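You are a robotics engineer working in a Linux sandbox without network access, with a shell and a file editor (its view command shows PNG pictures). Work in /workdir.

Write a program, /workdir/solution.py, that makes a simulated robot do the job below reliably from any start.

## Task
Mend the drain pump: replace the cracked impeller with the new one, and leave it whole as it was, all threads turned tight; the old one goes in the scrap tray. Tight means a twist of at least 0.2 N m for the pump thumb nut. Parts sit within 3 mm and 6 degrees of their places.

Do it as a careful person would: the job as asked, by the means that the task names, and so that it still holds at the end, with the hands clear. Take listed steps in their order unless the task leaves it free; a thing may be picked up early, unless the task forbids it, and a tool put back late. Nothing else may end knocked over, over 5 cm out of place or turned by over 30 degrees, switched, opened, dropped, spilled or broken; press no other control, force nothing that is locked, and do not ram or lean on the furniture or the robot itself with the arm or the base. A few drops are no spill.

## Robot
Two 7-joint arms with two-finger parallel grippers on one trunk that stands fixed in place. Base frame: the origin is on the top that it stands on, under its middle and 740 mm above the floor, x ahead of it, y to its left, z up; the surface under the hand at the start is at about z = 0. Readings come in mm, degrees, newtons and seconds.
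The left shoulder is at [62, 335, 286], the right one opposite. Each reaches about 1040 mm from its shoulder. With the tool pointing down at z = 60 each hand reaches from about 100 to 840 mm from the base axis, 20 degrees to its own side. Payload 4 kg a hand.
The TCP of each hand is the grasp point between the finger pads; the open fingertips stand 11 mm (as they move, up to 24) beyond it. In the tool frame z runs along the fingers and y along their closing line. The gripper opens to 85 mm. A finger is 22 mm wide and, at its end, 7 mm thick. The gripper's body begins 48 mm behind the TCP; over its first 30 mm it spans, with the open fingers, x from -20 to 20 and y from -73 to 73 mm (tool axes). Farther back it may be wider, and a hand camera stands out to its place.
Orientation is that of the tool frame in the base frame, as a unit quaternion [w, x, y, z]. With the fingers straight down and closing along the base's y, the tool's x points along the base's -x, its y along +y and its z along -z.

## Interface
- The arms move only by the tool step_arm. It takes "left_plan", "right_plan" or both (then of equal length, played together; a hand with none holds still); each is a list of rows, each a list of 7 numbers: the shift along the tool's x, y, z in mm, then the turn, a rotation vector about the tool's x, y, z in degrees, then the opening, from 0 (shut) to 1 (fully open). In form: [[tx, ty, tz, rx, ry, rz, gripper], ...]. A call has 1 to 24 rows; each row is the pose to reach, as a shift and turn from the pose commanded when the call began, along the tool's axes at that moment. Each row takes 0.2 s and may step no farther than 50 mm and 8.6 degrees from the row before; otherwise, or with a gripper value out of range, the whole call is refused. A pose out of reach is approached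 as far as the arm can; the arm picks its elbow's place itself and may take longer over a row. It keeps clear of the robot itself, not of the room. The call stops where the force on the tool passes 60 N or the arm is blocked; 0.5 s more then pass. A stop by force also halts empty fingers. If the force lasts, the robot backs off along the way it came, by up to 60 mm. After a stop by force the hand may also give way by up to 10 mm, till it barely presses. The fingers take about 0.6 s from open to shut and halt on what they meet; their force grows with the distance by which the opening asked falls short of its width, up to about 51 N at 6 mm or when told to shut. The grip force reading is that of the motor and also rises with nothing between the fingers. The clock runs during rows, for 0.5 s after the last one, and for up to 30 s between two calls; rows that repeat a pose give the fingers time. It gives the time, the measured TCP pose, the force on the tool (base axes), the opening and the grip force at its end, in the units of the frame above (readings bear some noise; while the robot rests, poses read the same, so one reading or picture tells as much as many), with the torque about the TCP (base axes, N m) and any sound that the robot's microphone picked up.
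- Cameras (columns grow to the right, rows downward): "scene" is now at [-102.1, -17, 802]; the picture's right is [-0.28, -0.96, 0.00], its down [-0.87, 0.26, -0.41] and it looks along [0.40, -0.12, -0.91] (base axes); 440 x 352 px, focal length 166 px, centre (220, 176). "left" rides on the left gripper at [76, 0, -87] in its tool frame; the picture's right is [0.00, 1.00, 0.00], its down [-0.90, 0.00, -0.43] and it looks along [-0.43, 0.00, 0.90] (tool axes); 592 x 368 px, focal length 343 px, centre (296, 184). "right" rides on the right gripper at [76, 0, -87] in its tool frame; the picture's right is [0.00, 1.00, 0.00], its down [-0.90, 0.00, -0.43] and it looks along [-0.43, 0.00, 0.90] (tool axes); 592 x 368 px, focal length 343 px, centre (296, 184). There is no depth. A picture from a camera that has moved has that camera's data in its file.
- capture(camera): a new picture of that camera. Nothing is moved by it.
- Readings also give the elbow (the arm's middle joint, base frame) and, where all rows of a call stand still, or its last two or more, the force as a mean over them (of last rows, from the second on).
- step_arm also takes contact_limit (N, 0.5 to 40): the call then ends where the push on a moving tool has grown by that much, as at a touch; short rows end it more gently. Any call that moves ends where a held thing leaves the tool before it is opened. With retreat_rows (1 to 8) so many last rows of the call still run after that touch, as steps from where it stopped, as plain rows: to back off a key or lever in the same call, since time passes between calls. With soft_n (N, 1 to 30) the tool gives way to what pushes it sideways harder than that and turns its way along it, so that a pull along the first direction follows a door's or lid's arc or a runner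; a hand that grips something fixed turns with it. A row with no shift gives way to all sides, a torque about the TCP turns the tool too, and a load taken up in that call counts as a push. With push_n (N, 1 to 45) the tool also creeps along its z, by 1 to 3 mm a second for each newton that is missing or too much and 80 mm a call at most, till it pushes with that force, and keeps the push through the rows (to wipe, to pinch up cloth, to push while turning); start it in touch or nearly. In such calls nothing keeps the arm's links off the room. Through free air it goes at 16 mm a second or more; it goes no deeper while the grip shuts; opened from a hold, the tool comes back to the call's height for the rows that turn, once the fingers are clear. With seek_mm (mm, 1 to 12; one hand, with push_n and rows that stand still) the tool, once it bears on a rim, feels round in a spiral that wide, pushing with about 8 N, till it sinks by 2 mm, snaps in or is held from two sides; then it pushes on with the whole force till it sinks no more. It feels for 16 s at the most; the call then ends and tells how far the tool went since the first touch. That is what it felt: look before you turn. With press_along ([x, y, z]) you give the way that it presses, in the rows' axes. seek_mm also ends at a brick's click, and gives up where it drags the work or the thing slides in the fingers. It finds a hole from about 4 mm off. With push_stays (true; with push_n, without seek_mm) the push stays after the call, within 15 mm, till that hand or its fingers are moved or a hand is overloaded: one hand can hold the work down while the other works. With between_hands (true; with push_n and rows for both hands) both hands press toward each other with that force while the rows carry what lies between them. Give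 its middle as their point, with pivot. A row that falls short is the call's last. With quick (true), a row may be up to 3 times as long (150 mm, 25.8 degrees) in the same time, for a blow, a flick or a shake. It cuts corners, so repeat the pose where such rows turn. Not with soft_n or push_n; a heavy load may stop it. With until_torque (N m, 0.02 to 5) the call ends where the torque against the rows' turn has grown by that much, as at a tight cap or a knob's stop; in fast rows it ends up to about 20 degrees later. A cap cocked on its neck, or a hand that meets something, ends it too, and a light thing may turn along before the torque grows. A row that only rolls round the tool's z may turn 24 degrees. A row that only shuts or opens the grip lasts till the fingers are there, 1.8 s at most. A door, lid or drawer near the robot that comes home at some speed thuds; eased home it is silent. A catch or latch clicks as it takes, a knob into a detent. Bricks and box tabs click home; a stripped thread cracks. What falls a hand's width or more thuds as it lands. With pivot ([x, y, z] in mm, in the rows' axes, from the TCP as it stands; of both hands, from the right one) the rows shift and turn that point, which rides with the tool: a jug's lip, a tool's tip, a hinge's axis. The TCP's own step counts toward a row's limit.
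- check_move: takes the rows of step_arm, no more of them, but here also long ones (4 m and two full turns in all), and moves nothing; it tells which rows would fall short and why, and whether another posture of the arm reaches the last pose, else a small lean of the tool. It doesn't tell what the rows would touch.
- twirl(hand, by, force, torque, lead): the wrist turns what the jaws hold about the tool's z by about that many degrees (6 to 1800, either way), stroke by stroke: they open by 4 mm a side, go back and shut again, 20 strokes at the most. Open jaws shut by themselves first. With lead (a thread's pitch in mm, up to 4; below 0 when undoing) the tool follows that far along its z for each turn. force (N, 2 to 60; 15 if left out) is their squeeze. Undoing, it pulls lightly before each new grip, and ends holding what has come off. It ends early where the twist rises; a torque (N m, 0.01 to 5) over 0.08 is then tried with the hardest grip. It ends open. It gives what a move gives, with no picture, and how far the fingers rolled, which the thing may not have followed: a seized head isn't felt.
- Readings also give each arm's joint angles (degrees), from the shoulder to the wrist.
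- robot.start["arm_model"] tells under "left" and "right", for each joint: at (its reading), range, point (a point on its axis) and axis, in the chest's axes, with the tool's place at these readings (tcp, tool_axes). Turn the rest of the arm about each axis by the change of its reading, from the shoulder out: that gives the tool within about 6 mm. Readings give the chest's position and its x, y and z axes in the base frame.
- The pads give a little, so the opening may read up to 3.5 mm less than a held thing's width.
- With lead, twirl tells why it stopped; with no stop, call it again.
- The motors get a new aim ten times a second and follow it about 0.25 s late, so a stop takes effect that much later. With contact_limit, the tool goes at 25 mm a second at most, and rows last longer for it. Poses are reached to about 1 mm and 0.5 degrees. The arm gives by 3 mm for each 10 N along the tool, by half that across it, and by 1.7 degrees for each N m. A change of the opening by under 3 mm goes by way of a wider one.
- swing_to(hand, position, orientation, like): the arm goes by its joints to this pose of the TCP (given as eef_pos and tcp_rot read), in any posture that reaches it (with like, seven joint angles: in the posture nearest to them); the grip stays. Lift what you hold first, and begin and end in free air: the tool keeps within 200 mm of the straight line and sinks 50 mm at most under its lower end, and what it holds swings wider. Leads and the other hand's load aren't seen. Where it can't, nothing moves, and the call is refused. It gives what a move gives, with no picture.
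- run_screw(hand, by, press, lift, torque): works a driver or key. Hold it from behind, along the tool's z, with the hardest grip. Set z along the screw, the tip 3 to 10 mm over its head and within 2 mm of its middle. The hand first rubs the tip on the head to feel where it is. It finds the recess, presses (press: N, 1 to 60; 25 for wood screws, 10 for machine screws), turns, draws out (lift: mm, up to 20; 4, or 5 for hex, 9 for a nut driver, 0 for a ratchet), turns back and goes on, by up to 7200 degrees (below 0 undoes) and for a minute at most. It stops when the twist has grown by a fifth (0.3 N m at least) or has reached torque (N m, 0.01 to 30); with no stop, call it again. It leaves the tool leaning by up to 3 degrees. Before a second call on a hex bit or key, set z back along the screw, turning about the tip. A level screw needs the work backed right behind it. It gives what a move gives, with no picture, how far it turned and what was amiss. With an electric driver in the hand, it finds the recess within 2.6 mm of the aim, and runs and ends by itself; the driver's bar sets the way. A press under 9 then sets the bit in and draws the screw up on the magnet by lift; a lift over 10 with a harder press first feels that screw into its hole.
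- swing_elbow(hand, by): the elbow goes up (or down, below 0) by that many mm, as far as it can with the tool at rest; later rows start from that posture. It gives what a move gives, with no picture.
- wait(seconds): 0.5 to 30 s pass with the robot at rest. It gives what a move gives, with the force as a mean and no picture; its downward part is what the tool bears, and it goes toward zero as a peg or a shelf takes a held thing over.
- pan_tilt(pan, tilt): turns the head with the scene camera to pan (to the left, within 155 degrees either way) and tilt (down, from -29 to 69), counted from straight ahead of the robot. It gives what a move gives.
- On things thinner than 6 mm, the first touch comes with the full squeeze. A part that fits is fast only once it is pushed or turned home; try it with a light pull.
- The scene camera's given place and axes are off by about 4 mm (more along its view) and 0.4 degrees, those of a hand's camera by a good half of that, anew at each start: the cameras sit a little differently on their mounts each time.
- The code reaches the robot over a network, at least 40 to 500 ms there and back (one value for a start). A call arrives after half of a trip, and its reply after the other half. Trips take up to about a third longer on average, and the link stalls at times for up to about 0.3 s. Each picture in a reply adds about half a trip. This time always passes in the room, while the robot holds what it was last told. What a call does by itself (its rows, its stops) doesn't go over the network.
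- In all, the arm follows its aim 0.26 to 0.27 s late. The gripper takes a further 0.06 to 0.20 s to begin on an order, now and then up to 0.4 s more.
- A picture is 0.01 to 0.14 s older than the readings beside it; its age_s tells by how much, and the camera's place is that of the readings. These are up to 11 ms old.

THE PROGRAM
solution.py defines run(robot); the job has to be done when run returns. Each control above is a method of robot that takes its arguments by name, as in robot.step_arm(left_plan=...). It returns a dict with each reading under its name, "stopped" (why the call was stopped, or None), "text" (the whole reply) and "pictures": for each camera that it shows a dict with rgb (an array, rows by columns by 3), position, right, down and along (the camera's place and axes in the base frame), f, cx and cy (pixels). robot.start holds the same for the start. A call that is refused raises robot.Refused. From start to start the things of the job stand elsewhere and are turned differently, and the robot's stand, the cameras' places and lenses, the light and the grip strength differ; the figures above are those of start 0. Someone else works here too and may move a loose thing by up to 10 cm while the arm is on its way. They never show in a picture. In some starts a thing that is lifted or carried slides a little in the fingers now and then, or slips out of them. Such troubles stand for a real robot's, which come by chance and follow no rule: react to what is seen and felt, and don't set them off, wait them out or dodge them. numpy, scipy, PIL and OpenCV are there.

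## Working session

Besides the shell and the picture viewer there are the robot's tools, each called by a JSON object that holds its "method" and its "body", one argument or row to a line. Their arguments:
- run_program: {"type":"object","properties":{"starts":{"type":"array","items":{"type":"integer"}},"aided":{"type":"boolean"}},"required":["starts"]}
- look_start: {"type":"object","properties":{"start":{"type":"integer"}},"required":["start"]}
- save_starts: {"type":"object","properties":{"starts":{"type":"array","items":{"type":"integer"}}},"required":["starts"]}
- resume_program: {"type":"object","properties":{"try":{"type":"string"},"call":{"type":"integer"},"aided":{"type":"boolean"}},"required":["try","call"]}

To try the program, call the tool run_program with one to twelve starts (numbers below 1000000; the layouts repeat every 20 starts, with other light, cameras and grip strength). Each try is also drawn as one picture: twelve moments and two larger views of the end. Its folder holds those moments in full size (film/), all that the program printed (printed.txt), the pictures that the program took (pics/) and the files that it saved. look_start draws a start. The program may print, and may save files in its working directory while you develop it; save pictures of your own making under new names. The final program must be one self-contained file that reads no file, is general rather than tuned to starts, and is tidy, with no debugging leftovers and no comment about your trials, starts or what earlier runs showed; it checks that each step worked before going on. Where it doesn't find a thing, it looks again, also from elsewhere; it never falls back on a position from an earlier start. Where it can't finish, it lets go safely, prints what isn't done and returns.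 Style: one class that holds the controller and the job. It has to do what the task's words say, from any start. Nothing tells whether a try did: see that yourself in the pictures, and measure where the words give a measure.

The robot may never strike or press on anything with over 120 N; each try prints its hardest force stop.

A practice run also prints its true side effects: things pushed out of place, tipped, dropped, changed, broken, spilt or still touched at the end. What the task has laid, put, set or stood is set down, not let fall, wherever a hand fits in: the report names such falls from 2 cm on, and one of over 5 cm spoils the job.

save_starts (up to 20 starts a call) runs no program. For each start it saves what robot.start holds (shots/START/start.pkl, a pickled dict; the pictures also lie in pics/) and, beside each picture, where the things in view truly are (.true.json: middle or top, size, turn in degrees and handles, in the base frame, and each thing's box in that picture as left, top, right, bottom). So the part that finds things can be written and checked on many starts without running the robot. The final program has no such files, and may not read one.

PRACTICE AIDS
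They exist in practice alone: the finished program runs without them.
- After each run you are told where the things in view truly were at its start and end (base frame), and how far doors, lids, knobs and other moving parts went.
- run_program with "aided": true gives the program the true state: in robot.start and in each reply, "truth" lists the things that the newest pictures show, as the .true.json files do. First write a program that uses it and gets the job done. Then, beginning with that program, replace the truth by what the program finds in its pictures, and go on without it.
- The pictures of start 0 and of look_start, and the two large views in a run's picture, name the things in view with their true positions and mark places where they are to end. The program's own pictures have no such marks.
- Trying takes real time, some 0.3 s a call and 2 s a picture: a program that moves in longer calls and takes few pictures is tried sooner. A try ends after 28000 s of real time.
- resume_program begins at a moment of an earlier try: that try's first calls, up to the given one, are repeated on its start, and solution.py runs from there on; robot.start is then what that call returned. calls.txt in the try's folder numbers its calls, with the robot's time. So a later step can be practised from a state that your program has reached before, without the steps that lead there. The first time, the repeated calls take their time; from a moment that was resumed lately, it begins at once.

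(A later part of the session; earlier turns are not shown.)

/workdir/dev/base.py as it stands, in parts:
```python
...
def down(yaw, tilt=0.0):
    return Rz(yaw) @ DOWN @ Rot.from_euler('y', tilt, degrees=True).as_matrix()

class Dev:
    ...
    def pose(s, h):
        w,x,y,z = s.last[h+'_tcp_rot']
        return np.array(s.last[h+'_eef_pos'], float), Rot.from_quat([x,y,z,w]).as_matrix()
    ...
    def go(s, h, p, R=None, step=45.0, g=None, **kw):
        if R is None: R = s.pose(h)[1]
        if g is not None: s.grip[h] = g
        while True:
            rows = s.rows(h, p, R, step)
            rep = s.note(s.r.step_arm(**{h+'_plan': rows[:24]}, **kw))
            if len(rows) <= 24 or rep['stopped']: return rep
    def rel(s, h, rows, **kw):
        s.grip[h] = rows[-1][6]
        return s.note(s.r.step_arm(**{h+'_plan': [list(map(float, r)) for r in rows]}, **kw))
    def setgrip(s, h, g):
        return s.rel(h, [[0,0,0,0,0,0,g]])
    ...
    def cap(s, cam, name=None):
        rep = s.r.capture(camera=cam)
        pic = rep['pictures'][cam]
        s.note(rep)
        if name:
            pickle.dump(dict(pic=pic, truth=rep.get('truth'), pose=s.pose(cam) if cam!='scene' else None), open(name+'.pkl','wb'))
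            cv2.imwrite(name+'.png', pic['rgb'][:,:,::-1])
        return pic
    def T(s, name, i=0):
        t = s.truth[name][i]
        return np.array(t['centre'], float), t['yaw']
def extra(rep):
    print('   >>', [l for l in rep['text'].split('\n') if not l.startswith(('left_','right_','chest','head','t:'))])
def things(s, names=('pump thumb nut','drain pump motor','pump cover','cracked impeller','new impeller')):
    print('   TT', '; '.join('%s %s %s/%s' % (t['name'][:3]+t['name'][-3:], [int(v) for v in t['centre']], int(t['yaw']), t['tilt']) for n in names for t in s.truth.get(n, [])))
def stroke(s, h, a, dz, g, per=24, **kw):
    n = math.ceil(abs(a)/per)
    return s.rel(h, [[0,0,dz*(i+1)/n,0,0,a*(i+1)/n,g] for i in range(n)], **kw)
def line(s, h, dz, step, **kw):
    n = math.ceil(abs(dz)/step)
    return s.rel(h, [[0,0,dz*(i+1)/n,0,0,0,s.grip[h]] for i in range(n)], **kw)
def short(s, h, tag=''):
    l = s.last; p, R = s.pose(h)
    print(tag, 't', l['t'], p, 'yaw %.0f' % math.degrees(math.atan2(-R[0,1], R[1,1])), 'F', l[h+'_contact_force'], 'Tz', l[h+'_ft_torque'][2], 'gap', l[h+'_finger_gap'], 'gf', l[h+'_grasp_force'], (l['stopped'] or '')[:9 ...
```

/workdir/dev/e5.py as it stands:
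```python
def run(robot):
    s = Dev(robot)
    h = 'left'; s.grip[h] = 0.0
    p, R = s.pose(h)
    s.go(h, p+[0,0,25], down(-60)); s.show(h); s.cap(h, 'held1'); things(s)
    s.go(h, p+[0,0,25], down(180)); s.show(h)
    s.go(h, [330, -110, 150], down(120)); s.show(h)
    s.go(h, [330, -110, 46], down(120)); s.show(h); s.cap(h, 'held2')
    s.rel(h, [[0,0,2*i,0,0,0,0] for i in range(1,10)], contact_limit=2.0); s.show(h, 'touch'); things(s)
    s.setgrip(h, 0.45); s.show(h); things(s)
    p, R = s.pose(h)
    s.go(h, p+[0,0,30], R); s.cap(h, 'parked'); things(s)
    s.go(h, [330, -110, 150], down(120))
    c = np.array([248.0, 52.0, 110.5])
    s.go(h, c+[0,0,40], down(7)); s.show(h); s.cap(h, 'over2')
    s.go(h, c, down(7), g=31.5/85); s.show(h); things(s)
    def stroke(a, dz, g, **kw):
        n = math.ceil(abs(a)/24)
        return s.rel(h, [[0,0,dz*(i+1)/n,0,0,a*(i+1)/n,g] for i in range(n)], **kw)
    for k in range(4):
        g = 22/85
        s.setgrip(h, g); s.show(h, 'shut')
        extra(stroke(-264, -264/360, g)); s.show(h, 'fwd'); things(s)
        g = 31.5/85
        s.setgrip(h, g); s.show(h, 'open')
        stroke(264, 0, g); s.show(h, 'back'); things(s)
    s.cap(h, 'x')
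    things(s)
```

{"method": "resume_program", "body": {
  "try": "runs/010_start0",
  "call": 194,
  "aided": true
}}

```text
start 0: the program ran to its end; ended at 609 s after 53 calls; force stops 0; side effects: none; picture: runs/011_start0/film.png
truly, at the start (base frame, mm): drain pump motor middle [253.0, 8.0, 42.0], turned -86.0 degrees; new impeller middle [291.0, 319.0, 9.0], turned 57.0 degrees; pump cover middle [238.0, 7.0, 82.0], turned -86.0 degrees; pump thumb nut middle [250.0, 56.0, 84.0], turned -86.0 degrees; pump thumb nut middle [256.0, -40.0, 84.0], turned -86.0 degrees; cracked impeller middle [253.0, 8.0, 69.0], turned -86.0 degrees; pmp scrap top [231.0, -256.0, 4.0], turned -63.0 degrees; drain pump leaflet middle [515.0, 14.0, 133.0], turned -90.0 degrees; spares tray middle [215.0, 231.0, 7.0], turned -104.0 degrees; scrap tray middle [231.0, -256.0, 7.0], turned -63.0 degrees
truly, at the end (base frame, mm): drain pump motor middle [251.0, -1.0, 42.0], turned -78.0 degrees; new impeller middle [251.0, -1.0, 69.0], turned -33.0 degrees; pump cover middle [264.0, -1.0, 96.0], turned -77.0 degrees; pump thumb nut middle [261.0, -48.0, 88.0], turned -139.0 degrees; cracked impeller middle [232.0, -255.0, 13.0], turned -105.0 degrees; pmp scrap top [231.0, -256.0, 4.0], turned -63.0 degrees; scrap tray middle [231.0, -256.0, 7.0], turned -63.0 degrees; drain pump leaflet middle [515.0, 14.0, 133.0], turned -90.0 degrees; red tea towel middle [280.0, -465.0, 21.0], its own corners [[154.0, -469.0, 1.0], [245.0, -515.0, 1.0], [419.0, -414.0, 1.0], [310.0, -511.0, 23.0]], 19% lying open
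] -77/0; pumnut [330, -111, 12] -65/0
grip t 560.3 [ 330.2 -110.1   38.1] yaw 120 F [0.4, -0.7, 0.3] Tz 0.0 gap 25.9 gf 50.9 
stud [262.79765061 -47.76976311]
above 3.0 t 568.3 [260.2 -48.9 127.2] yaw -130 F [-0.4, 0.2, -0.1] Tz -0.02 gap 25.9 gf 51.3 
down t 570.0 [260.1 -48.4 121.9] yaw -130 F [0.0, 0.2, 0.1] Tz 0.0 gap 25.9 gf 51.2 stopped in row 5 (left hand): the force on the tool changed by as much as was asked; the c
   TT drator [252, -1, 42] -77/0; pumnut [260, -48, 96] 45/0
above 2.2 t 571.8 [260.2 -47.4 127.1] yaw -130 F [0.2, -0.2, -0.9] Tz 0.01 gap 25.9 gf 50.8 
down t 573.5 [260.3 -47.3 122. ] yaw -130 F [0.7, 0.1, 0.9] Tz 0.02 gap 25.9 gf 50.7 stopped in row 5 (left hand): the force on the tool changed by as much as was asked; the c
   TT drator [252, -1, 42] -77/0; pumnut [260, -47, 96] 45/0
above 1.5 t 575.3 [262.1 -47.4 126.4] yaw -130 F [-0.6, 0.9, -0.1] Tz -0.01 gap 25.9 gf 50.9 
down t 578.1 [261.  -48.6 115.8] yaw -130 F [0.8, -0.2, 0.7] Tz 0.0 gap 25.6 gf 50.7 stopped in row 11 (left hand): the force on the tool changed by as much as was asked; the 
   TT drator [251, -1, 42] -78/0; pumnut [261, -48, 90] 44/0
fwd 0 t 583.3 [261.  -47.8 115.3] yaw 50 F [-1.0, -0.5, 0.2] Tz 0.03 gap 25.7 gf 15.1 
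   TT drator [251, -1, 42] -78/0; pumnut [261, -48, 89] -136/0
pull t 584.5 [261.  -47.8 115.3] yaw 50 F [-0.1, -0.5, -0.2] Tz -0.03 gap 25.6 gf 14.9 stopped in row 3 (left hand): the force on the tool changed by as much as was asked; the c
   TT drator [251, -1, 42] -78/0; pumnut [261, -48, 89] -136/0
   TT drator [251, -1, 42] -78/0; pumnut [261, -48, 89] -136/0
fwd 1 t 593.4 [261.8 -48.5 114.7] yaw 50 F [0.3, -3.7, 1.0] Tz 0.0 gap 25.5 gf 13.9 
   TT drator [252, -1, 42] -77/0; pumnut [263, -48, 89] 43/0
pull t 595.0 [261.6 -47.9 115.7] yaw 50 F [0.2, -0.9, -0.9] Tz 0.02 gap 25.5 gf 13.5 stopped in row 4 (left hand): the force on the tool changed by as much as was asked; the c
   TT drator [252, -1, 42] -77/0; pumnut [262, -47, 90] 43/0
   TT drator [252, -1, 42] -77/0; pumnut [263, -48, 89] 43/0
fwd 2 t 603.6 [260.9 -47.6 115.3] yaw 49 F [-0.7, 0.0, 0.3] Tz -0.01 gap 25.6 gf 13.5 
   TT drator [251, -1, 42] -78/0; pumnut [261, -48, 88] -138/0
pull t 605.1 [261.3 -47.3 116.2] yaw 50 F [1.1, -1.2, -0.1] Tz 0.01 gap 25.6 gf 13.7 stopped in row 4 (left hand): the force on the tool changed by as much as was asked; the c
   TT drator [251, -1, 42] -78/0; pumnut [261, -48, 89] -138/0
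   TT drator [251, -1, 42] -78/0; pumnut [261, -48, 88] -139/0
```

```bash
cd /workdir; cut -c1-130 $(ls -d runs/* | tail -1)/printed.txt | head -32
```

```text
above 3.0 t 537.0 [258.1   4.7 142.5] yaw -169 F [0.0, 0.7, -0.9] Tz 0.02 gap 26.4 gf 50.9 
down t 538.5 [258.1   4.4 138.3] yaw -169 F [-0.9, 0.2, 0.3] Tz 0.0 gap 26.4 gf 51.6 stopped in row 4 (left hand): the force on th
   TT drator [252, -1, 42] -77/0; pumver [242, 1, 108] -79/0
above 2.2 t 540.3 [258.7   3.5 142. ] yaw -169 F [-1.1, -0.4, -0.7] Tz -0.02 gap 26.4 gf 50.9 
down t 541.9 [258.3   3.8 138.1] yaw -169 F [0.4, 0.4, -1.1] Tz -0.04 gap 26.4 gf 51.5 stopped in row 4 (left hand): the force on 
   TT drator [252, -1, 42] -77/0; pumver [243, 1, 108] -79/0
above 1.5 t 543.7 [259.8   4.9 142.1] yaw -169 F [-0.3, 0.0, 0.2] Tz 0.0 gap 26.4 gf 50.4 
down t 545.1 [259.9   5.  137.9] yaw -169 F [-0.5, 0.6, 0.3] Tz 0.01 gap 26.4 gf 50.7 stopped in row 4 (left hand): the force on t
   TT drator [252, -1, 42] -77/0; pumver [244, 2, 108] -79/0
above 0.8 t 546.9 [259.9   4.7 141.5] yaw -169 F [-0.1, -0.2, 0.2] Tz -0.01 gap 26.4 gf 51.1 
down t 548.4 [259.9   4.7 137.7] yaw -169 F [1.0, 0.4, 0.3] Tz 0.03 gap 26.4 gf 50.5 stopped in row 4 (left hand): the force on th
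   TT drator [252, -1, 42] -77/0; pumver [244, 2, 108] -79/0
above 0.0 t 550.3 [260.5   4.9 142.6] yaw -169 F [-0.8, -0.7, 0.6] Tz -0.03 gap 26.4 gf 50.8 
down t 551.8 [260.8   4.6 137.9] yaw -169 F [-0.2, 0.4, 0.7] Tz -0.03 gap 26.4 gf 50.9 stopped in row 4 (left hand): the force on 
   TT drator [252, -1, 42] -77/0; pumver [245, 2, 108] -79/0
   TT drator [252, -1, 42] -77/0; pumver [265, -1, 96] -76/28
   TT drator [252, -1, 42] -77/0; pumnut [330, -111, 12] -65/0
grip t 560.3 [ 330.2 -110.1   38.1] yaw 120 F [0.4, -0.7, 0.3] Tz 0.0 gap 25.9 gf 50.9 
stud [262.79765061 -47.76976311]
above 3.0 t 568.3 [260.2 -48.9 127.2] yaw -130 F [-0.4, 0.2, -0.1] Tz -0.02 gap 25.9 gf 51.3 
down t 570.0 [260.1 -48.4 121.9] yaw -130 F [0.0, 0.2, 0.1] Tz 0.0 gap 25.9 gf 51.2 stopped in row 5 (left hand): the force on the
   TT drator [252, -1, 42] -77/0; pumnut [260, -48, 96] 45/0
above 2.2 t 571.8 [260.2 -47.4 127.1] yaw -130 F [0.2, -0.2, -0.9] Tz 0.01 gap 25.9 gf 50.8 
down t 573.5 [260.3 -47.3 122. ] yaw -130 F [0.7, 0.1, 0.9] Tz 0.02 gap 25.9 gf 50.7 stopped in row 5 (left hand): the force on th
   TT drator [252, -1, 42] -77/0; pumnut [260, -47, 96] 45/0
above 1.5 t 575.3 [262.1 -47.4 126.4] yaw -130 F [-0.6, 0.9, -0.1] Tz -0.01 gap 25.9 gf 50.9 
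down t 578.1 [261.  -48.6 115.8] yaw -130 F [0.8, -0.2, 0.7] Tz 0.0 gap 25.6 gf 50.7 stopped in row 11 (left hand): the force on t
   TT drator [251, -1, 42] -78/0; pumnut [261, -48, 90] 44/0
fwd 0 t 583.3 [261.  -47.8 115.3] yaw 50 F [-1.0, -0.5, 0.2] Tz 0.03 gap 25.7 gf 15.1 
   TT drator [251, -1, 42] -78/0; pumnut [261, -48, 89] -136/0
pull t 584.5 [261.  -47.8 115.3] yaw 50 F [-0.1, -0.5, -0.2] Tz -0.03 gap 25.6 gf 14.9 stopped in row 3 (left hand): the force on 
   TT drator [251, -1, 42] -78/0; pumnut [261, -48, 89] -136/0
```

```bash
cd /workdir; cat > dev/e10.py <<'EOF'
def run(robot):
    s = Dev(robot)
    h = 'left'; s.grip[h] = 0
    N = ('drain pump motor', 'pump cover')
    s.cap(h, 'a'); things(s, N)
    m, yaw = s.T('drain pump motor')
    for off in (2.2, 1.5, 0.8, 0):
        s.go(h, [m[0]-off, m[1], 142], down(yaw+270)); s.go(h, [m[0]-off, m[1], 142], down(yaw+270))
        line(s, h, 36, 2, contact_limit=3.0); short(s, h, 'down %.1f' % off); things(s, N)
        if s.pose(h)[0][2] < 115: break
    else: return
    s.setgrip(h, 0.5); things(s, N)
    s.go(h, [m[0], m[1], 150], down(191)); s.cap(h, 'cover_done')
    N = ('drain pump motor', 'pump thumb nut')
    s.go(h, [330, -110.7, 150], down(120), g=0.5)
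    s.go(h, [330, -110.7, 38.0], down(120))
    s.setgrip(h, 0); short(s, h, 'grip')
    s.go(h, [330, -110.7, 150], down(120))
    m, yaw = s.T('drain pump motor')
    c = m[:2] + 48*np.array([math.cos(math.radians(yaw)), math.sin(math.radians(yaw))])
    s.go(h, [c[0], c[1], 150], down(230))
    s.go(h, [c[0], c[1], 128], down(230)); s.cap(h, 'nut_above')
    s.go(h, [c[0], c[1], 126], down(230))
    line(s, h, 20, 1.5, contact_limit=3.0); short(s, h, 'down'); things(s, N)
    if s.pose(h)[0][2] > 118.5: return
    g = 23/85
    for k in range(14):
        s.setgrip(h, g)
        rep = stroke(s, h, 180, 0.5, g, per=15, until_torque=0.1); short(s, h, 'fwd %d' % k); things(s, N)
        if rep['stopped']: extra(rep); break
        s.setgrip(h, 31.5/85)
        stroke(s, h, -180, 0, 31.5/85, per=24)
    s.cap(h, 'seated')
EOF
cat dev/base.py dev/e10.py > solution.py
```

```text
(no output)
```

{"method": "resume_program", "body": {
  "try": "runs/010_start0",
  "call": 194,
  "aided": true
}}

```text
start 0: the program ran to its end; ended at 549 s after 13 calls; force stops 0; side effects: pmp cover is still touched; picture: runs/012_start0/film.png
truly, at the start (base frame, mm): drain pump motor middle [253.0, 8.0, 42.0], turned -86.0 degrees; new impeller middle [291.0, 319.0, 9.0], turned 57.0 degrees; pump cover middle [238.0, 7.0, 82.0], turned -86.0 degrees; pump thumb nut middle [250.0, 56.0, 84.0], turned -86.0 degrees; pump thumb nut middle [256.0, -40.0, 84.0], turned -86.0 degrees; cracked impeller middle [253.0, 8.0, 69.0], turned -86.0 degrees; pmp scrap top [231.0, -256.0, 4.0], turned -63.0 degrees; drain pump leaflet middle [515.0, 14.0, 133.0], turned -90.0 degrees; spares tray middle [215.0, 231.0, 7.0], turned -104.0 degrees; scrap tray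 middle [231.0, -256.0, 7.0], turned -63.0 degrees
truly, at the end (base frame, mm): drain pump motor middle [252.0, -1.0, 42.0], turned -77.0 degrees; pump cover middle [236.0, -4.0, 106.0], turned -77.0 degrees; pump thumb nut middle [329.0, 100.0, 12.0], turned -15.0 degrees; pump thumb nut middle [330.0, -111.0, 12.0], turned -65.0 degrees; cracked impeller middle [232.0, -255.0, 13.0], turned -105.0 degrees; pmp scrap top [231.0, -256.0, 4.0], turned -63.0 degrees; drain pump leaflet middle [515.0, 14.0, 133.0], turned -90.0 degrees; spares tray middle [215.0, 231.0, 7.0], turned -104.0 degrees; scrap tray middle [231.0, -256.0, 7.0], turned -63.0 degrees
   TT drator [252, -1, 42] -77/0; pumver [240, 2, 108] -79/0
down 2.2 t 538.3 [249.7  -2.1 138.4] yaw -167 F [-1.0, 0.6, 0.6] Tz -0.01 gap 26.4 gf 51.6 stopped in row 4 (left hand): the force on the tool changed by as much as was asked; the c
   TT drator [252, -1, 42] -77/0; pumver [234, -6, 108] -77/0
down 1.5 t 541.6 [250.2  -1.2 138. ] yaw -167 F [0.3, 0.4, -1.0] Tz -0.04 gap 26.4 gf 51.5 stopped in row 4 (left hand): the force on the tool changed by as much as was asked; the c
   TT drator [252, -1, 42] -77/0; pumver [235, -5, 108] -77/0
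down 0.8 t 544.9 [250.5  -0.9 138. ] yaw -167 F [-0.3, 0.5, 0.1] Tz 0.0 gap 26.4 gf 50.7 stopped in row 4 (left hand): the force on the tool changed by as much as was asked; the c
   TT drator [252, -1, 42] -77/0; pumver [235, -5, 108] -77/0
down 0.0 t 548.4 [252.1  -0.9 136. ] yaw -167 F [0.8, -0.6, 0.2] Tz 0.04 gap 26.4 gf 50.5 stopped in row 5 (left hand): the force on the tool changed by as much as was asked; the c
   TT drator [252, -1, 42] -77/0; pumver [236, -4, 106] -77/1
```

```bash
cd /workdir; cut -c1-130 $(ls -d runs/* | tail -1)/printed.txt | head -16
```

```text
   TT drator [252, -1, 42] -77/0; pumver [240, 2, 108] -79/0
down 2.2 t 538.3 [249.7  -2.1 138.4] yaw -167 F [-1.0, 0.6, 0.6] Tz -0.01 gap 26.4 gf 51.6 stopped in row 4 (left hand): the force
   TT drator [252, -1, 42] -77/0; pumver [234, -6, 108] -77/0
down 1.5 t 541.6 [250.2  -1.2 138. ] yaw -167 F [0.3, 0.4, -1.0] Tz -0.04 gap 26.4 gf 51.5 stopped in row 4 (left hand): the force
   TT drator [252, -1, 42] -77/0; pumver [235, -5, 108] -77/0
down 0.8 t 544.9 [250.5  -0.9 138. ] yaw -167 F [-0.3, 0.5, 0.1] Tz 0.0 gap 26.4 gf 50.7 stopped in row 4 (left hand): the force o
   TT drator [252, -1, 42] -77/0; pumver [235, -5, 108] -77/0
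down 0.0 t 548.4 [252.1  -0.9 136. ] yaw -167 F [0.8, -0.6, 0.2] Tz 0.04 gap 26.4 gf 50.5 stopped in row 5 (left hand): the force 
   TT drator [252, -1, 42] -77/0; pumver [236, -4, 106] -77/1
```

```bash
cd /workdir; tail -1 runs/012_start0/calls.txt; python3 - <<'EOF'
src=open('dev/e10.py').read()
a=src.index("    for off in (2.2"); b=src.index("    s.setgrip(h, 0.5)")
new='''    for k in range(4):
        line(s, h, 30, 1.5, contact_limit=5.0); short(s, h, 'down'); things(s, N)
        if s.pose(h)[0][2] < 115: break
    else: return
'''
open('dev/e11.py','w').write(src[:a]+new+src[b:])
EOF
cat dev/base.py dev/e11.py > solution.py
```

```text
207 548.4 s step_arm
```

{"method": "resume_program", "body": {
  "try": "runs/012_start0",
  "call": 207,
  "aided": true
}}

```text
start 0: the program ran to its end; ended at 570 s after 14 calls; force stops 0; side effects: pmp nut1 is still touched; picture: runs/013_start0/film.png
truly, at the start (base frame, mm): drain pump motor middle [253.0, 8.0, 42.0], turned -86.0 degrees; new impeller middle [291.0, 319.0, 9.0], turned 57.0 degrees; pump cover middle [238.0, 7.0, 82.0], turned -86.0 degrees; pump thumb nut middle [250.0, 56.0, 84.0], turned -86.0 degrees; pump thumb nut middle [256.0, -40.0, 84.0], turned -86.0 degrees; cracked impeller middle [253.0, 8.0, 69.0], turned -86.0 degrees; pmp scrap top [231.0, -256.0, 4.0], turned -63.0 degrees; drain pump leaflet middle [515.0, 14.0, 133.0], turned -90.0 degrees; spares tray middle [215.0, 231.0, 7.0], turned -104.0 degrees; scrap tray middle [231.0, -256.0, 7.0], turned -63.0 degrees
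truly, at the end (base frame, mm): drain pump motor middle [252.0, -1.0, 42.0], turned -77.0 degrees; new impeller middle [251.0, -1.0, 69.0], turned -36.0 degrees; pump cover middle [236.0, -4.0, 82.0], turned -77.0 degrees; pump thumb nut middle [262.0, -48.0, 95.0], turned 44.0 degrees; cracked impeller middle [232.0, -255.0, 13.0], turned -105.0 degrees; pmp scrap top [231.0, -256.0, 4.0], turned -63.0 degrees; scrap tray middle [231.0, -256.0, 7.0], turned -63.0 degrees; drain pump leaflet middle [515.0, 14.0, 133.0], turned -90.0 degrees; spares tray middle [215.0, 231.0, 7.0], turned -104.0 degrees; red tea towel middle [280.0, -465.0, 21.0], its own corners [[154.0, -469.0, 1.0], [245.0, -515.0, 1.0], [419.0, -414.0, 1.0], [310.0, -511.0, 23.0]], 19% lying open
   TT drator [252, -1, 42] -77/0; pumver [236, -4, 106] -77/1
down t 552.9 [251.7  -0.7 112.1] yaw -167 F [0.8, -1.4, -0.3] Tz 0.06 gap 26.4 gf 50.5 stopped in row 18 (left hand): the force on the tool changed by as much as was asked; the 
   TT drator [252, -1, 42] -77/0; pumver [236, -4, 82] -77/0
   TT drator [252, -1, 42] -77/0; pumver [236, -4, 82] -77/0
grip t 560.5 [ 330.1 -111.    37.8] yaw 120 F [-0.8, -0.4, 0.0] Tz 0.0 gap 25.6 gf 50.7 
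down t 569.6 [263.1 -47.5 120.6] yaw -130 F [0.4, 0.3, -0.5] Tz 0.0 gap 25.6 gf 50.9 stopped in row 7 (left hand): the force on the tool changed by as much as was asked; the c
   TT drator [252, -1, 42] -77/0; pumnut [262, -48, 95] 44/0
```

```bash
cd /workdir; cut -c1-130 $(ls -d runs/* | tail -1)/printed.txt | head -16
```

```text
   TT drator [252, -1, 42] -77/0; pumver [236, -4, 106] -77/1
down t 552.9 [251.7  -0.7 112.1] yaw -167 F [0.8, -1.4, -0.3] Tz 0.06 gap 26.4 gf 50.5 stopped in row 18 (left hand): the force on
   TT drator [252, -1, 42] -77/0; pumver [236, -4, 82] -77/0
   TT drator [252, -1, 42] -77/0; pumver [236, -4, 82] -77/0
grip t 560.5 [ 330.1 -111.    37.8] yaw 120 F [-0.8, -0.4, 0.0] Tz 0.0 gap 25.6 gf 50.7 
down t 569.6 [263.1 -47.5 120.6] yaw -130 F [0.4, 0.3, -0.5] Tz 0.0 gap 25.6 gf 50.9 stopped in row 7 (left hand): the force on th
   TT drator [252, -1, 42] -77/0; pumnut [262, -48, 95] 44/0
```

```bash
cd /workdir; tail -1 runs/013_start0/calls.txt; cat > dev/e12.py <<'EOF'
def run(robot):
    s = Dev(robot)
    h = 'left'; s.grip[h] = 0
    N = ('drain pump motor', 'pump thumb nut')
    s.cap(h, 'a')
    for k in range(3):
        line(s, h, 12, 1.0, contact_limit=5.0); short(s, h, 'down'); things(s, N)
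        if s.pose(h)[0][2] < 117.5: break
    else: return
    g = 23/85
    for k in range(14):
        s.setgrip(h, g)
        rep = stroke(s, h, 180, 0.5, g, per=15, until_torque=0.1); short(s, h, 'fwd %d' % k); things(s, N)
        if rep['stopped']: extra(rep); break
        s.setgrip(h, 31.5/85)
        stroke(s, h, -180, 0, 31.5/85, per=24)
    s.cap(h, 'seated')
    s.setgrip(h, 31.5/85)
    p, R = s.pose(h)
    s.go(h, p, down(200))
    s.setgrip(h, 0)
    for k in range(12):
        rep = s.rel(h, [[0,0,0,0,0,2,0],[0,0,0,0,0,4,0],[0,0,0,0,0,4,0],[0,0,0,0,0,4,0]]); short(s, h, 'tight %d' % k); things(s, N)
        if abs(rep[h+'_ft_torque'][2]) > 0.4: break
EOF
cat dev/base.py dev/e12.py > solution.py
```

```text
221 569.6 s step_arm
```

{"method": "resume_program", "body": {
  "try": "runs/013_start0",
  "call": 221,
  "aided": true
}}

```text
start 0: the program ran to its end; ended at 698 s after 64 calls; force stops 0; side effects: pmp nut1 is still touched; picture: runs/014_start0/film.png
truly, at the start (base frame, mm): drain pump motor middle [253.0, 8.0, 42.0], turned -86.0 degrees; new impeller middle [291.0, 319.0, 9.0], turned 57.0 degrees; pump cover middle [238.0, 7.0, 82.0], turned -86.0 degrees; pump thumb nut middle [250.0, 56.0, 84.0], turned -86.0 degrees; pump thumb nut middle [256.0, -40.0, 84.0], turned -86.0 degrees; cracked impeller middle [253.0, 8.0, 69.0], turned -86.0 degrees; pmp scrap top [231.0, -256.0, 4.0], turned -63.0 degrees; drain pump leaflet middle [515.0, 14.0, 133.0], turned -90.0 degrees; spares tray middle [215.0, 231.0, 7.0], turned -104.0 degrees; scrap tray middle [231.0, -256.0, 7.0], turned -63.0 degrees
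truly, at the end (base frame, mm): drain pump motor middle [272.0, 1.0, 42.0], turned -103.0 degrees; pump cover middle [257.0, 4.0, 82.0], turned -103.0 degrees; pump thumb nut middle [329.0, 100.0, 12.0], turned -15.0 degrees; pump thumb nut middle [261.0, -46.0, 84.0], turned -5.0 degrees; cracked impeller middle [232.0, -255.0, 13.0], turned -105.0 degrees; pmp scrap top [231.0, -256.0, 4.0], turned -63.0 degrees; scrap tray middle [231.0, -256.0, 7.0], turned -63.0 degrees; drain pump leaflet middle [515.0, 14.0, 133.0], turned -90.0 degrees; spares tray middle [215.0, 231.0, 7.0], turned -104.0 degrees; red tea towel middle [280.0, -465.0, 21.0], its own corners [[154.0, -469.0, 1.0], [245.0, -515.0, 1.0], [419.0, -414.0, 1.0], [310.0, -511.0, 23.0]], 19% lying open
4 gf 13.8 stopped in row 12 (left hand): the torque grew by the amount asked; the commanded pose is 
   TT drator [252, -1, 42] -78/0; pumnut [262, -48, 84] 43/0
   >> ["left joints allow a turn about the tool's z of: [170.0, -280.0]", 'stopped in row 12 (left hand): the torque grew by the amount asked; the commanded pose is now the measured one']
tight 0 t 681.2 [261.7 -48.  109.3] yaw -164 F [0.2, -0.1, -0.4] Tz 0.07 gap 25.3 gf 50.6 
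   TT drator [252, -1, 42] -78/0; pumnut [329, 100, 12] -15/0; pumnut [262, -48, 84] 39/0
tight 1 t 682.7 [261.7 -48.1 109.2] yaw -168 F [-0.3, 0.3, 0.4] Tz 0.07 gap 25.3 gf 50.6 
   TT drator [252, -1, 42] -78/0; pumnut [329, 100, 12] -15/0; pumnut [262, -48, 84] 35/0
tight 2 t 684.2 [261.7 -48.1 109.2] yaw -172 F [-0.4, 0.4, 0.6] Tz 0.15 gap 25.3 gf 51.0 
   TT drator [252, -1, 42] -78/0; pumnut [329, 100, 12] -15/0; pumnut [262, -48, 84] 31/0
tight 3 t 685.7 [261.7 -47.7 109.2] yaw -176 F [-2.4, 0.9, 0.4] Tz 0.08 gap 25.3 gf 50.3 
   TT drator [253, -1, 42] -79/0; pumnut [329, 100, 12] -15/0; pumnut [262, -48, 84] 27/0
tight 4 t 687.2 [262.3 -47.7 109.3] yaw -180 F [-1.8, 0.9, -0.8] Tz 0.11 gap 25.3 gf 51.2 
   TT drator [255, 0, 42] -82/0; pumnut [329, 100, 12] -15/0; pumnut [262, -48, 84] 23/0
tight 5 t 688.7 [261.8 -47.6 109.3] yaw 177 F [-1.6, 0.9, 0.2] Tz 0.06 gap 25.3 gf 50.3 
   TT drator [257, 0, 42] -84/0; pumnut [329, 100, 12] -15/0; pumnut [261, -48, 84] 19/0
tight 6 t 690.2 [261.8 -47.2 109.3] yaw 172 F [-3.0, 1.3, 2.0] Tz 0.05 gap 25.3 gf 51.1 
   TT drator [259, 1, 42] -87/0; pumnut [329, 100, 12] -15/0; pumnut [261, -47, 84] 15/0
tight 7 t 691.7 [261.8 -47.6 109.3] yaw 169 F [-0.9, 0.1, -0.8] Tz 0.23 gap 25.3 gf 50.6 
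   TT drator [261, 0, 42] -90/0; pumnut [329, 100, 12] -15/0; pumnut [261, -48, 84] 11/0
tight 8 t 693.2 [261.9 -47.  109.1] yaw 164 F [-2.0, 1.9, 1.0] Tz 0.06 gap 25.3 gf 50.9 
   TT drator [264, 1, 42] -93/0; pumnut [329, 100, 12] -15/0; pumnut [261, -47, 84] 7/0
tight 9 t 694.7 [262.  -47.9 109.3] yaw 161 F [0.1, 0.6, 1.0] Tz 0.05 gap 25.3 gf 51.3 
   TT drator [267, 0, 42] -96/0; pumnut [329, 100, 12] -15/0; pumnut [262, -48, 84] 3/0
tight 10 t 696.2 [261.7 -48.2 109.2] yaw 156 F [-0.1, 0.9, 1.1] Tz 0.12 gap 25.3 gf 50.7 
   TT drator [270, -1, 42] -100/0; pumnut [329, 100, 12] -15/0; pumnut [261, -48, 84] -1/0
tight 11 t 697.7 [261.5 -46.3 109.3] yaw 152 F [-2.2, 2.6, 1.0] Tz 0.11 gap 25.3 gf 51.0 
   TT drator [272, 1, 42] -103/0; pumnut [329, 100, 12] -15/0; pumnut [261, -46, 84] -5/0
```

```bash
cd /workdir; cut -c1-150 $(ls -d runs/* | tail -1)/printed.txt | head -34
```

```text
down t 571.8 [262.8 -47.9 115.5] yaw -130 F [-0.4, 1.9, 1.1] Tz 0.01 gap 25.6 gf 50.8 stopped in row 7 (left hand): the force on the tool changed by a
   TT drator [252, -2, 42] -77/0; pumnut [262, -49, 90] 44/0
fwd 0 t 576.6 [262.1 -48.7 115.2] yaw 50 F [-1.7, -2.5, -0.2] Tz 0.01 gap 25.6 gf 15.8 
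   TT drator [252, -1, 42] -77/0; pumnut [262, -48, 89] -136/0
fwd 1 t 585.3 [262.3 -48.3 114.4] yaw 50 F [-1.2, 0.2, 0.6] Tz 0.02 gap 25.6 gf 17.4 
   TT drator [252, -1, 42] -77/0; pumnut [262, -48, 89] 43/0
fwd 2 t 594.0 [262.1 -48.4 114. ] yaw 50 F [-1.1, -2.1, -0.4] Tz -0.01 gap 25.7 gf 14.3 
   TT drator [252, -1, 42] -77/0; pumnut [262, -48, 89] -139/0
fwd 3 t 602.6 [262.3 -48.3 113.1] yaw 50 F [-0.4, -0.2, 1.0] Tz -0.02 gap 25.0 gf 13.7 
   TT drator [252, -1, 42] -77/0; pumnut [262, -48, 88] 37/0
fwd 4 t 611.1 [262.8 -48.5 112.8] yaw 50 F [-1.6, 0.4, 0.3] Tz -0.01 gap 25.2 gf 14.2 
   TT drator [252, -1, 42] -77/0; pumnut [262, -48, 87] -144/0
fwd 5 t 619.6 [263.1 -48.4 112.3] yaw 50 F [-1.1, -3.1, 0.9] Tz 0.02 gap 25.3 gf 10.5 
   TT drator [252, -1, 42] -77/0; pumnut [263, -48, 87] 36/0
fwd 6 t 628.1 [262.4 -48.4 111.9] yaw 50 F [0.6, 1.3, 0.6] Tz -0.06 gap 25.5 gf 13.8 
   TT drator [252, -1, 42] -77/0; pumnut [262, -48, 86] -144/0
fwd 7 t 636.7 [262.3 -48.4 111.1] yaw 50 F [-0.6, -0.7, 0.3] Tz -0.02 gap 25.2 gf 10.2 
   TT drator [252, -1, 42] -77/0; pumnut [263, -48, 86] 36/0
fwd 8 t 646.2 [262.6 -47.3 111.1] yaw 50 F [-1.1, -1.2, 1.1] Tz 0.0 gap 25.3 gf 13.4 
   TT drator [252, -1, 43] -77/0; pumnut [263, -48, 86] -144/1
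fwd 9 t 655.5 [262.5 -48.4 110.1] yaw 50 F [-1.5, -1.0, 0.2] Tz -0.04 gap 25.1 gf 10.2 
   TT drator [252, -2, 42] -78/0; pumnut [262, -48, 85] 36/0
fwd 10 t 663.9 [262.3 -48.3 110. ] yaw 50 F [-1.0, -4.0, 0.6] Tz 0.0 gap 25.1 gf 9.8 
   TT drator [252, -1, 42] -78/0; pumnut [263, -48, 84] -144/0
fwd 11 t 672.6 [262.2 -47.3 109. ] yaw 58 F [0.1, 0.9, 1.0] Tz -0.08 gap 25.4 gf 13.8 stopped in row 12 (left hand): the torque grew by the amount ask
   TT drator [252, -1, 42] -78/0; pumnut [262, -48, 84] 43/0
   >> ["left joints allow a turn about the tool's z of: [170.0, -280.0]", 'stopped in row 12 (left hand): the torque grew by the amount asked; the com
tight 0 t 681.2 [261.7 -48.  109.3] yaw -164 F [0.2, -0.1, -0.4] Tz 0.07 gap 25.3 gf 50.6 
   TT drator [252, -1, 42] -78/0; pumnut [329, 100, 12] -15/0; pumnut [262, -48, 84] 39/0
tight 1 t 682.7 [261.7 -48.1 109.2] yaw -168 F [-0.3, 0.3, 0.4] Tz 0.07 gap 25.3 gf 50.6 
   TT drator [252, -1, 42] -78/0; pumnut [329, 100, 12] -15/0; pumnut [262, -48, 84] 35/0
tight 2 t 684.2 [261.7 -48.1 109.2] yaw -172 F [-0.4, 0.4, 0.6] Tz 0.15 gap 25.3 gf 51.0 
   TT drator [252, -1, 42] -78/0; pumnut [329, 100, 12] -15/0; pumnut [262, -48, 84] 31/0
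tight 3 t 685.7 [261.7 -47.7 109.2] yaw -176 F [-2.4, 0.9, 0.4] Tz 0.08 gap 25.3 gf 50.3 
```

```bash
cd /workdir; grep -n capture runs/014_start0/calls.txt | tail -2; tail -17 runs/014_start0/calls.txt | head -6; cat > dev/e13.py <<'EOF'
def run(robot):
    s = Dev(robot)
    h = 'left'; s.grip[h] = 0
    s.cap(h, 'a')
    def rel():
        n = [t for t in s.truth['pump thumb nut'] if t['centre'][2] > 50][0]; m = s.truth['drain pump motor'][0]
        print('    nut', n['centre'], 'rel', (n['yaw']-m['yaw']) % 360, 'motor', m['centre'], m['yaw'], m['tilt'])
    rel()
    rep = s.rel(h, [[0,0,0,0,0,0,0]]*4, push_n=20); short(s, h, 'push'); rel()
    rep = s.rel(h, [[0,0,0,0,0,2.5*(i+1),0] for i in range(24)], push_n=20, until_torque=0.3); short(s, h, 'ut'); extra(rep); rel()
    for k in range(12):
        rep = s.rel(h, [[0,0,0,0,0,3,0],[0,0,0,0,0,6,0],[0,0,0,0,0,6,0],[0,0,0,0,0,6,0]], push_n=30); short(s, h, 'tight %d' % k); rel()
        x = [l for l in rep['text'].split('\n') if not l.startswith(('left','right','chest','head','t:'))]
        if x: print(x)
EOF
cat dev/base.py dev/e13.py > solution.py
```

```text
222:222 569.7 s capture
270:270 672.8 s capture
269 672.6 s step_arm
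270 672.8 s capture
271 674.0 s step_arm
272 678.3 s step_arm
273 679.6 s step_arm
274 681.2 s step_arm
```

{"method": "resume_program", "body": {
  "try": "runs/014_start0",
  "call": 273,
  "aided": true
}}

```text
start 0: the program ran to its end; ended at 704 s after 15 calls; force stops 0; side effects: pmp body is still touched; pmp nut1 is still touched; picture: runs/015_start0/film.png
truly, at the start (base frame, mm): drain pump motor middle [253.0, 8.0, 42.0], turned -86.0 degrees; new impeller middle [291.0, 319.0, 9.0], turned 57.0 degrees; pump cover middle [238.0, 7.0, 82.0], turned -86.0 degrees; pump thumb nut middle [250.0, 56.0, 84.0], turned -86.0 degrees; pump thumb nut middle [256.0, -40.0, 84.0], turned -86.0 degrees; cracked impeller middle [253.0, 8.0, 69.0], turned -86.0 degrees; pmp scrap top [231.0, -256.0, 4.0], turned -63.0 degrees; drain pump leaflet middle [515.0, 14.0, 133.0], turned -90.0 degrees; spares tray middle [215.0, 231.0, 7.0], turned -104.0 degrees; scrap tray middle [231.0, -256.0, 7.0], turned -63.0 degrees
truly, at the end (base frame, mm): drain pump motor middle [252.0, -2.0, 42.0], turned -79.0 degrees; pump cover middle [237.0, -4.0, 82.0], turned -79.0 degrees; pump thumb nut middle [262.0, -49.0, 84.0], turned 10.0 degrees; cracked impeller middle [232.0, -255.0, 13.0], turned -105.0 degrees; pmp scrap top [231.0, -256.0, 4.0], turned -63.0 degrees; scrap tray middle [231.0, -256.0, 7.0], turned -63.0 degrees; drain pump leaflet middle [515.0, 14.0, 133.0], turned -90.0 degrees; spares tray middle [215.0, 231.0, 7.0], turned -104.0 degrees; red tea towel middle [280.0, -465.0, 21.0], its own corners [[154.0, -469.0, 1.0], [245.0, -515.0, 1.0], [419.0, -414.0, 1.0], [310.0, -511.0, 23.0]], 19% lying open
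F [-3.8, 6.0, 22.1] Tz 0.05 gap 25.7 gf 51.0 
    nut [262.0, -48.0, 84.0] rel 121.0 motor [252.0, -1.0, 42.0] -78.0 0
ut t 685.4 [262.1 -48.2 109.2] yaw -178 F [-0.3, 2.4, 1.2] Tz 0.02 gap 25.7 gf 50.8 stopped in row 9 (left hand): the torque grew by the amount asked; the commanded pose is n
   >> ["left joints allow a turn about the tool's z of: [300.0, -160.0]", 'stopped in row 9 (left hand): the torque grew by the amount asked; the commanded pose is now the measured one']
    nut [262.0, -48.0, 84.0] rel 102.0 motor [252.0, -1.0, 42.0] -78.0 0
tight 0 t 686.9 [262.4 -49.4 108.1] yaw 176 F [-3.0, 6.8, 29.6] Tz 0.14 gap 26.1 gf 50.8 
    nut [262.0, -49.0, 84.0] rel 98.0 motor [252.0, -2.0, 43.0] -78.0 1
tight 1 t 688.4 [262.6 -49.2 105.1] yaw 170 F [-2.3, 6.9, 28.2] Tz 0.04 gap 26.1 gf 50.4 
    nut [262.0, -49.0, 84.0] rel 98.0 motor [252.0, -2.0, 42.0] -78.0 0
tight 2 t 689.9 [262.9 -49.7 104.1] yaw 164 F [-3.4, 9.1, 29.9] Tz 0.09 gap 26.1 gf 50.5 
    nut [262.0, -49.0, 84.0] rel 94.0 motor [252.0, -2.0, 43.0] -79.0 1
tight 3 t 691.4 [262.8 -49.8 103.4] yaw 158 F [-3.0, 6.7, 28.6] Tz 0.07 gap 26.1 gf 50.6 
    nut [262.0, -49.0, 84.0] rel 90.0 motor [252.0, -2.0, 43.0] -79.0 1
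tight 4 t 692.9 [263.2 -49.6 100.4] yaw 152 F [-1.6, 7.4, 27.1] Tz -0.1 gap 25.6 gf 50.8 
    nut [262.0, -49.0, 84.0] rel 90.0 motor [252.0, -2.0, 42.0] -79.0 0
tight 5 t 694.4 [263.6 -50.3  97.7] yaw 146 F [-1.6, 6.7, 28.8] Tz 0.02 gap 24.8 gf 51.1 
    nut [262.0, -49.0, 84.0] rel 90.0 motor [252.0, -2.0, 42.0] -79.0 0
tight 6 t 695.9 [263.7 -50.6  95.3] yaw 140 F [-0.7, 6.7, 29.7] Tz 0.25 gap 25.3 gf 50.5 
    nut [262.0, -49.0, 84.0] rel 89.0 motor [252.0, -2.0, 42.0] -79.0 0
tight 7 t 697.5 [264.1 -50.9  92. ] yaw 134 F [-1.2, 4.8, 28.4] Tz 0.15 gap 25.5 gf 50.5 
    nut [262.0, -49.0, 84.0] rel 89.0 motor [252.0, -2.0, 42.0] -79.0 0
tight 8 t 699.0 [263.8 -51.4  89.3] yaw 128 F [-0.2, 5.3, 28.0] Tz 0.02 gap 25.5 gf 50.6 
    nut [262.0, -49.0, 84.0] rel 89.0 motor [252.0, -2.0, 42.0] -79.0 0
tight 9 t 700.5 [264.  -51.8  86.5] yaw 122 F [-0.7, 3.6, 28.0] Tz -0.08 gap 25.2 gf 50.8 
    nut [262.0, -49.0, 84.0] rel 89.0 motor [252.0, -2.0, 42.0] -79.0 0
tight 10 t 702.0 [263.7 -52.5  83.9] yaw 116 F [-0.6, 2.8, 28.5] Tz 0.0 gap 25.0 gf 50.7 
    nut [262.0, -49.0, 84.0] rel 89.0 motor [252.0, -2.0, 42.0] -79.0 0
tight 11 t 703.5 [263.3 -52.7  82. ] yaw 111 F [-1.8, 3.5, 29.5] Tz 0.14 gap 25.0 gf 50.4 
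    nut [262.0, -49.0, 84.0] rel 89.0 motor [252.0, -2.0, 42.0] -79.0 0
```

```bash
cd /workdir; cut -c1-200 $(ls -d runs/* | tail -1)/printed.txt | head -8
```

```text
    nut [262.0, -48.0, 84.0] rel 121.0 motor [252.0, -1.0, 42.0] -78.0 0
push t 681.5 [262.  -48.4 109.3] yaw -160 F [-3.8, 6.0, 22.1] Tz 0.05 gap 25.7 gf 51.0 
    nut [262.0, -48.0, 84.0] rel 121.0 motor [252.0, -1.0, 42.0] -78.0 0
ut t 685.4 [262.1 -48.2 109.2] yaw -178 F [-0.3, 2.4, 1.2] Tz 0.02 gap 25.7 gf 50.8 stopped in row 9 (left hand): the torque grew by the amount asked; the commanded pose is n
   >> ["left joints allow a turn about the tool's z of: [300.0, -160.0]", 'stopped in row 9 (left hand): the torque grew by the amount asked; the commanded pose is now the measured one']
    nut [262.0, -48.0, 84.0] rel 102.0 motor [252.0, -1.0, 42.0] -78.0 0
tight 0 t 686.9 [262.4 -49.4 108.1] yaw 176 F [-3.0, 6.8, 29.6] Tz 0.14 gap 26.1 gf 50.8 
    nut [262.0, -49.0, 84.0] rel 98.0 motor [252.0, -2.0, 43.0] -78.0 1
```

```bash
cd /workdir; cat > dev/ortho.py <<'EOF'
import pickle,numpy as np,cv2,math
def load(f): return pickle.load(open(f,'rb'))
def proj(c,P):
    d=P-c['position']; z=d@c['along']
    return np.stack([c['cx']+c['f']*(d@c['right'])/z, c['cy']+c['f']*(d@c['down'])/z],-1)
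def ortho(c,o,yaw,z,hw,hh,res=0.125,gain=1.0):
    xs=np.arange(-hw,hw,res); ys=np.arange(hh,-hh,-res); X,Y=np.meshgrid(xs,ys); a=math.radians(yaw)
    P=np.stack([o[0]+X*math.cos(a)-Y*math.sin(a),o[1]+X*math.sin(a)+Y*math.cos(a),np.full_like(X,z)],-1)
    uv=(proj(c,P)-0.5).astype(np.float32)
    im=cv2.remap(c['rgb'],uv[...,0],uv[...,1],cv2.INTER_CUBIC)
    return (255*(im/255.)**(1/gain)).astype(np.uint8)
EOF
python3 - <<'EOF'
import cv2,numpy as np
def crop(f,x,y,w,h,s,g=1.3):
    im=cv2.imread(f)[y:y+h,x:x+w]; im=(255*(im/255.)**(1/g)).astype(np.uint8)
    return cv2.resize(im,None,fx=s,fy=s,interpolation=cv2.INTER_CUBIC)
a=crop('runs/004_start0/side_a.png',80,40,340,230,4)
b=crop('runs/009_start0/shaft_c.png',130,120,340,180,4,1.5)
cv2.imwrite('pics/m1.png',np.vstack([a,b]))
EOF
```

```text
(no output)
```

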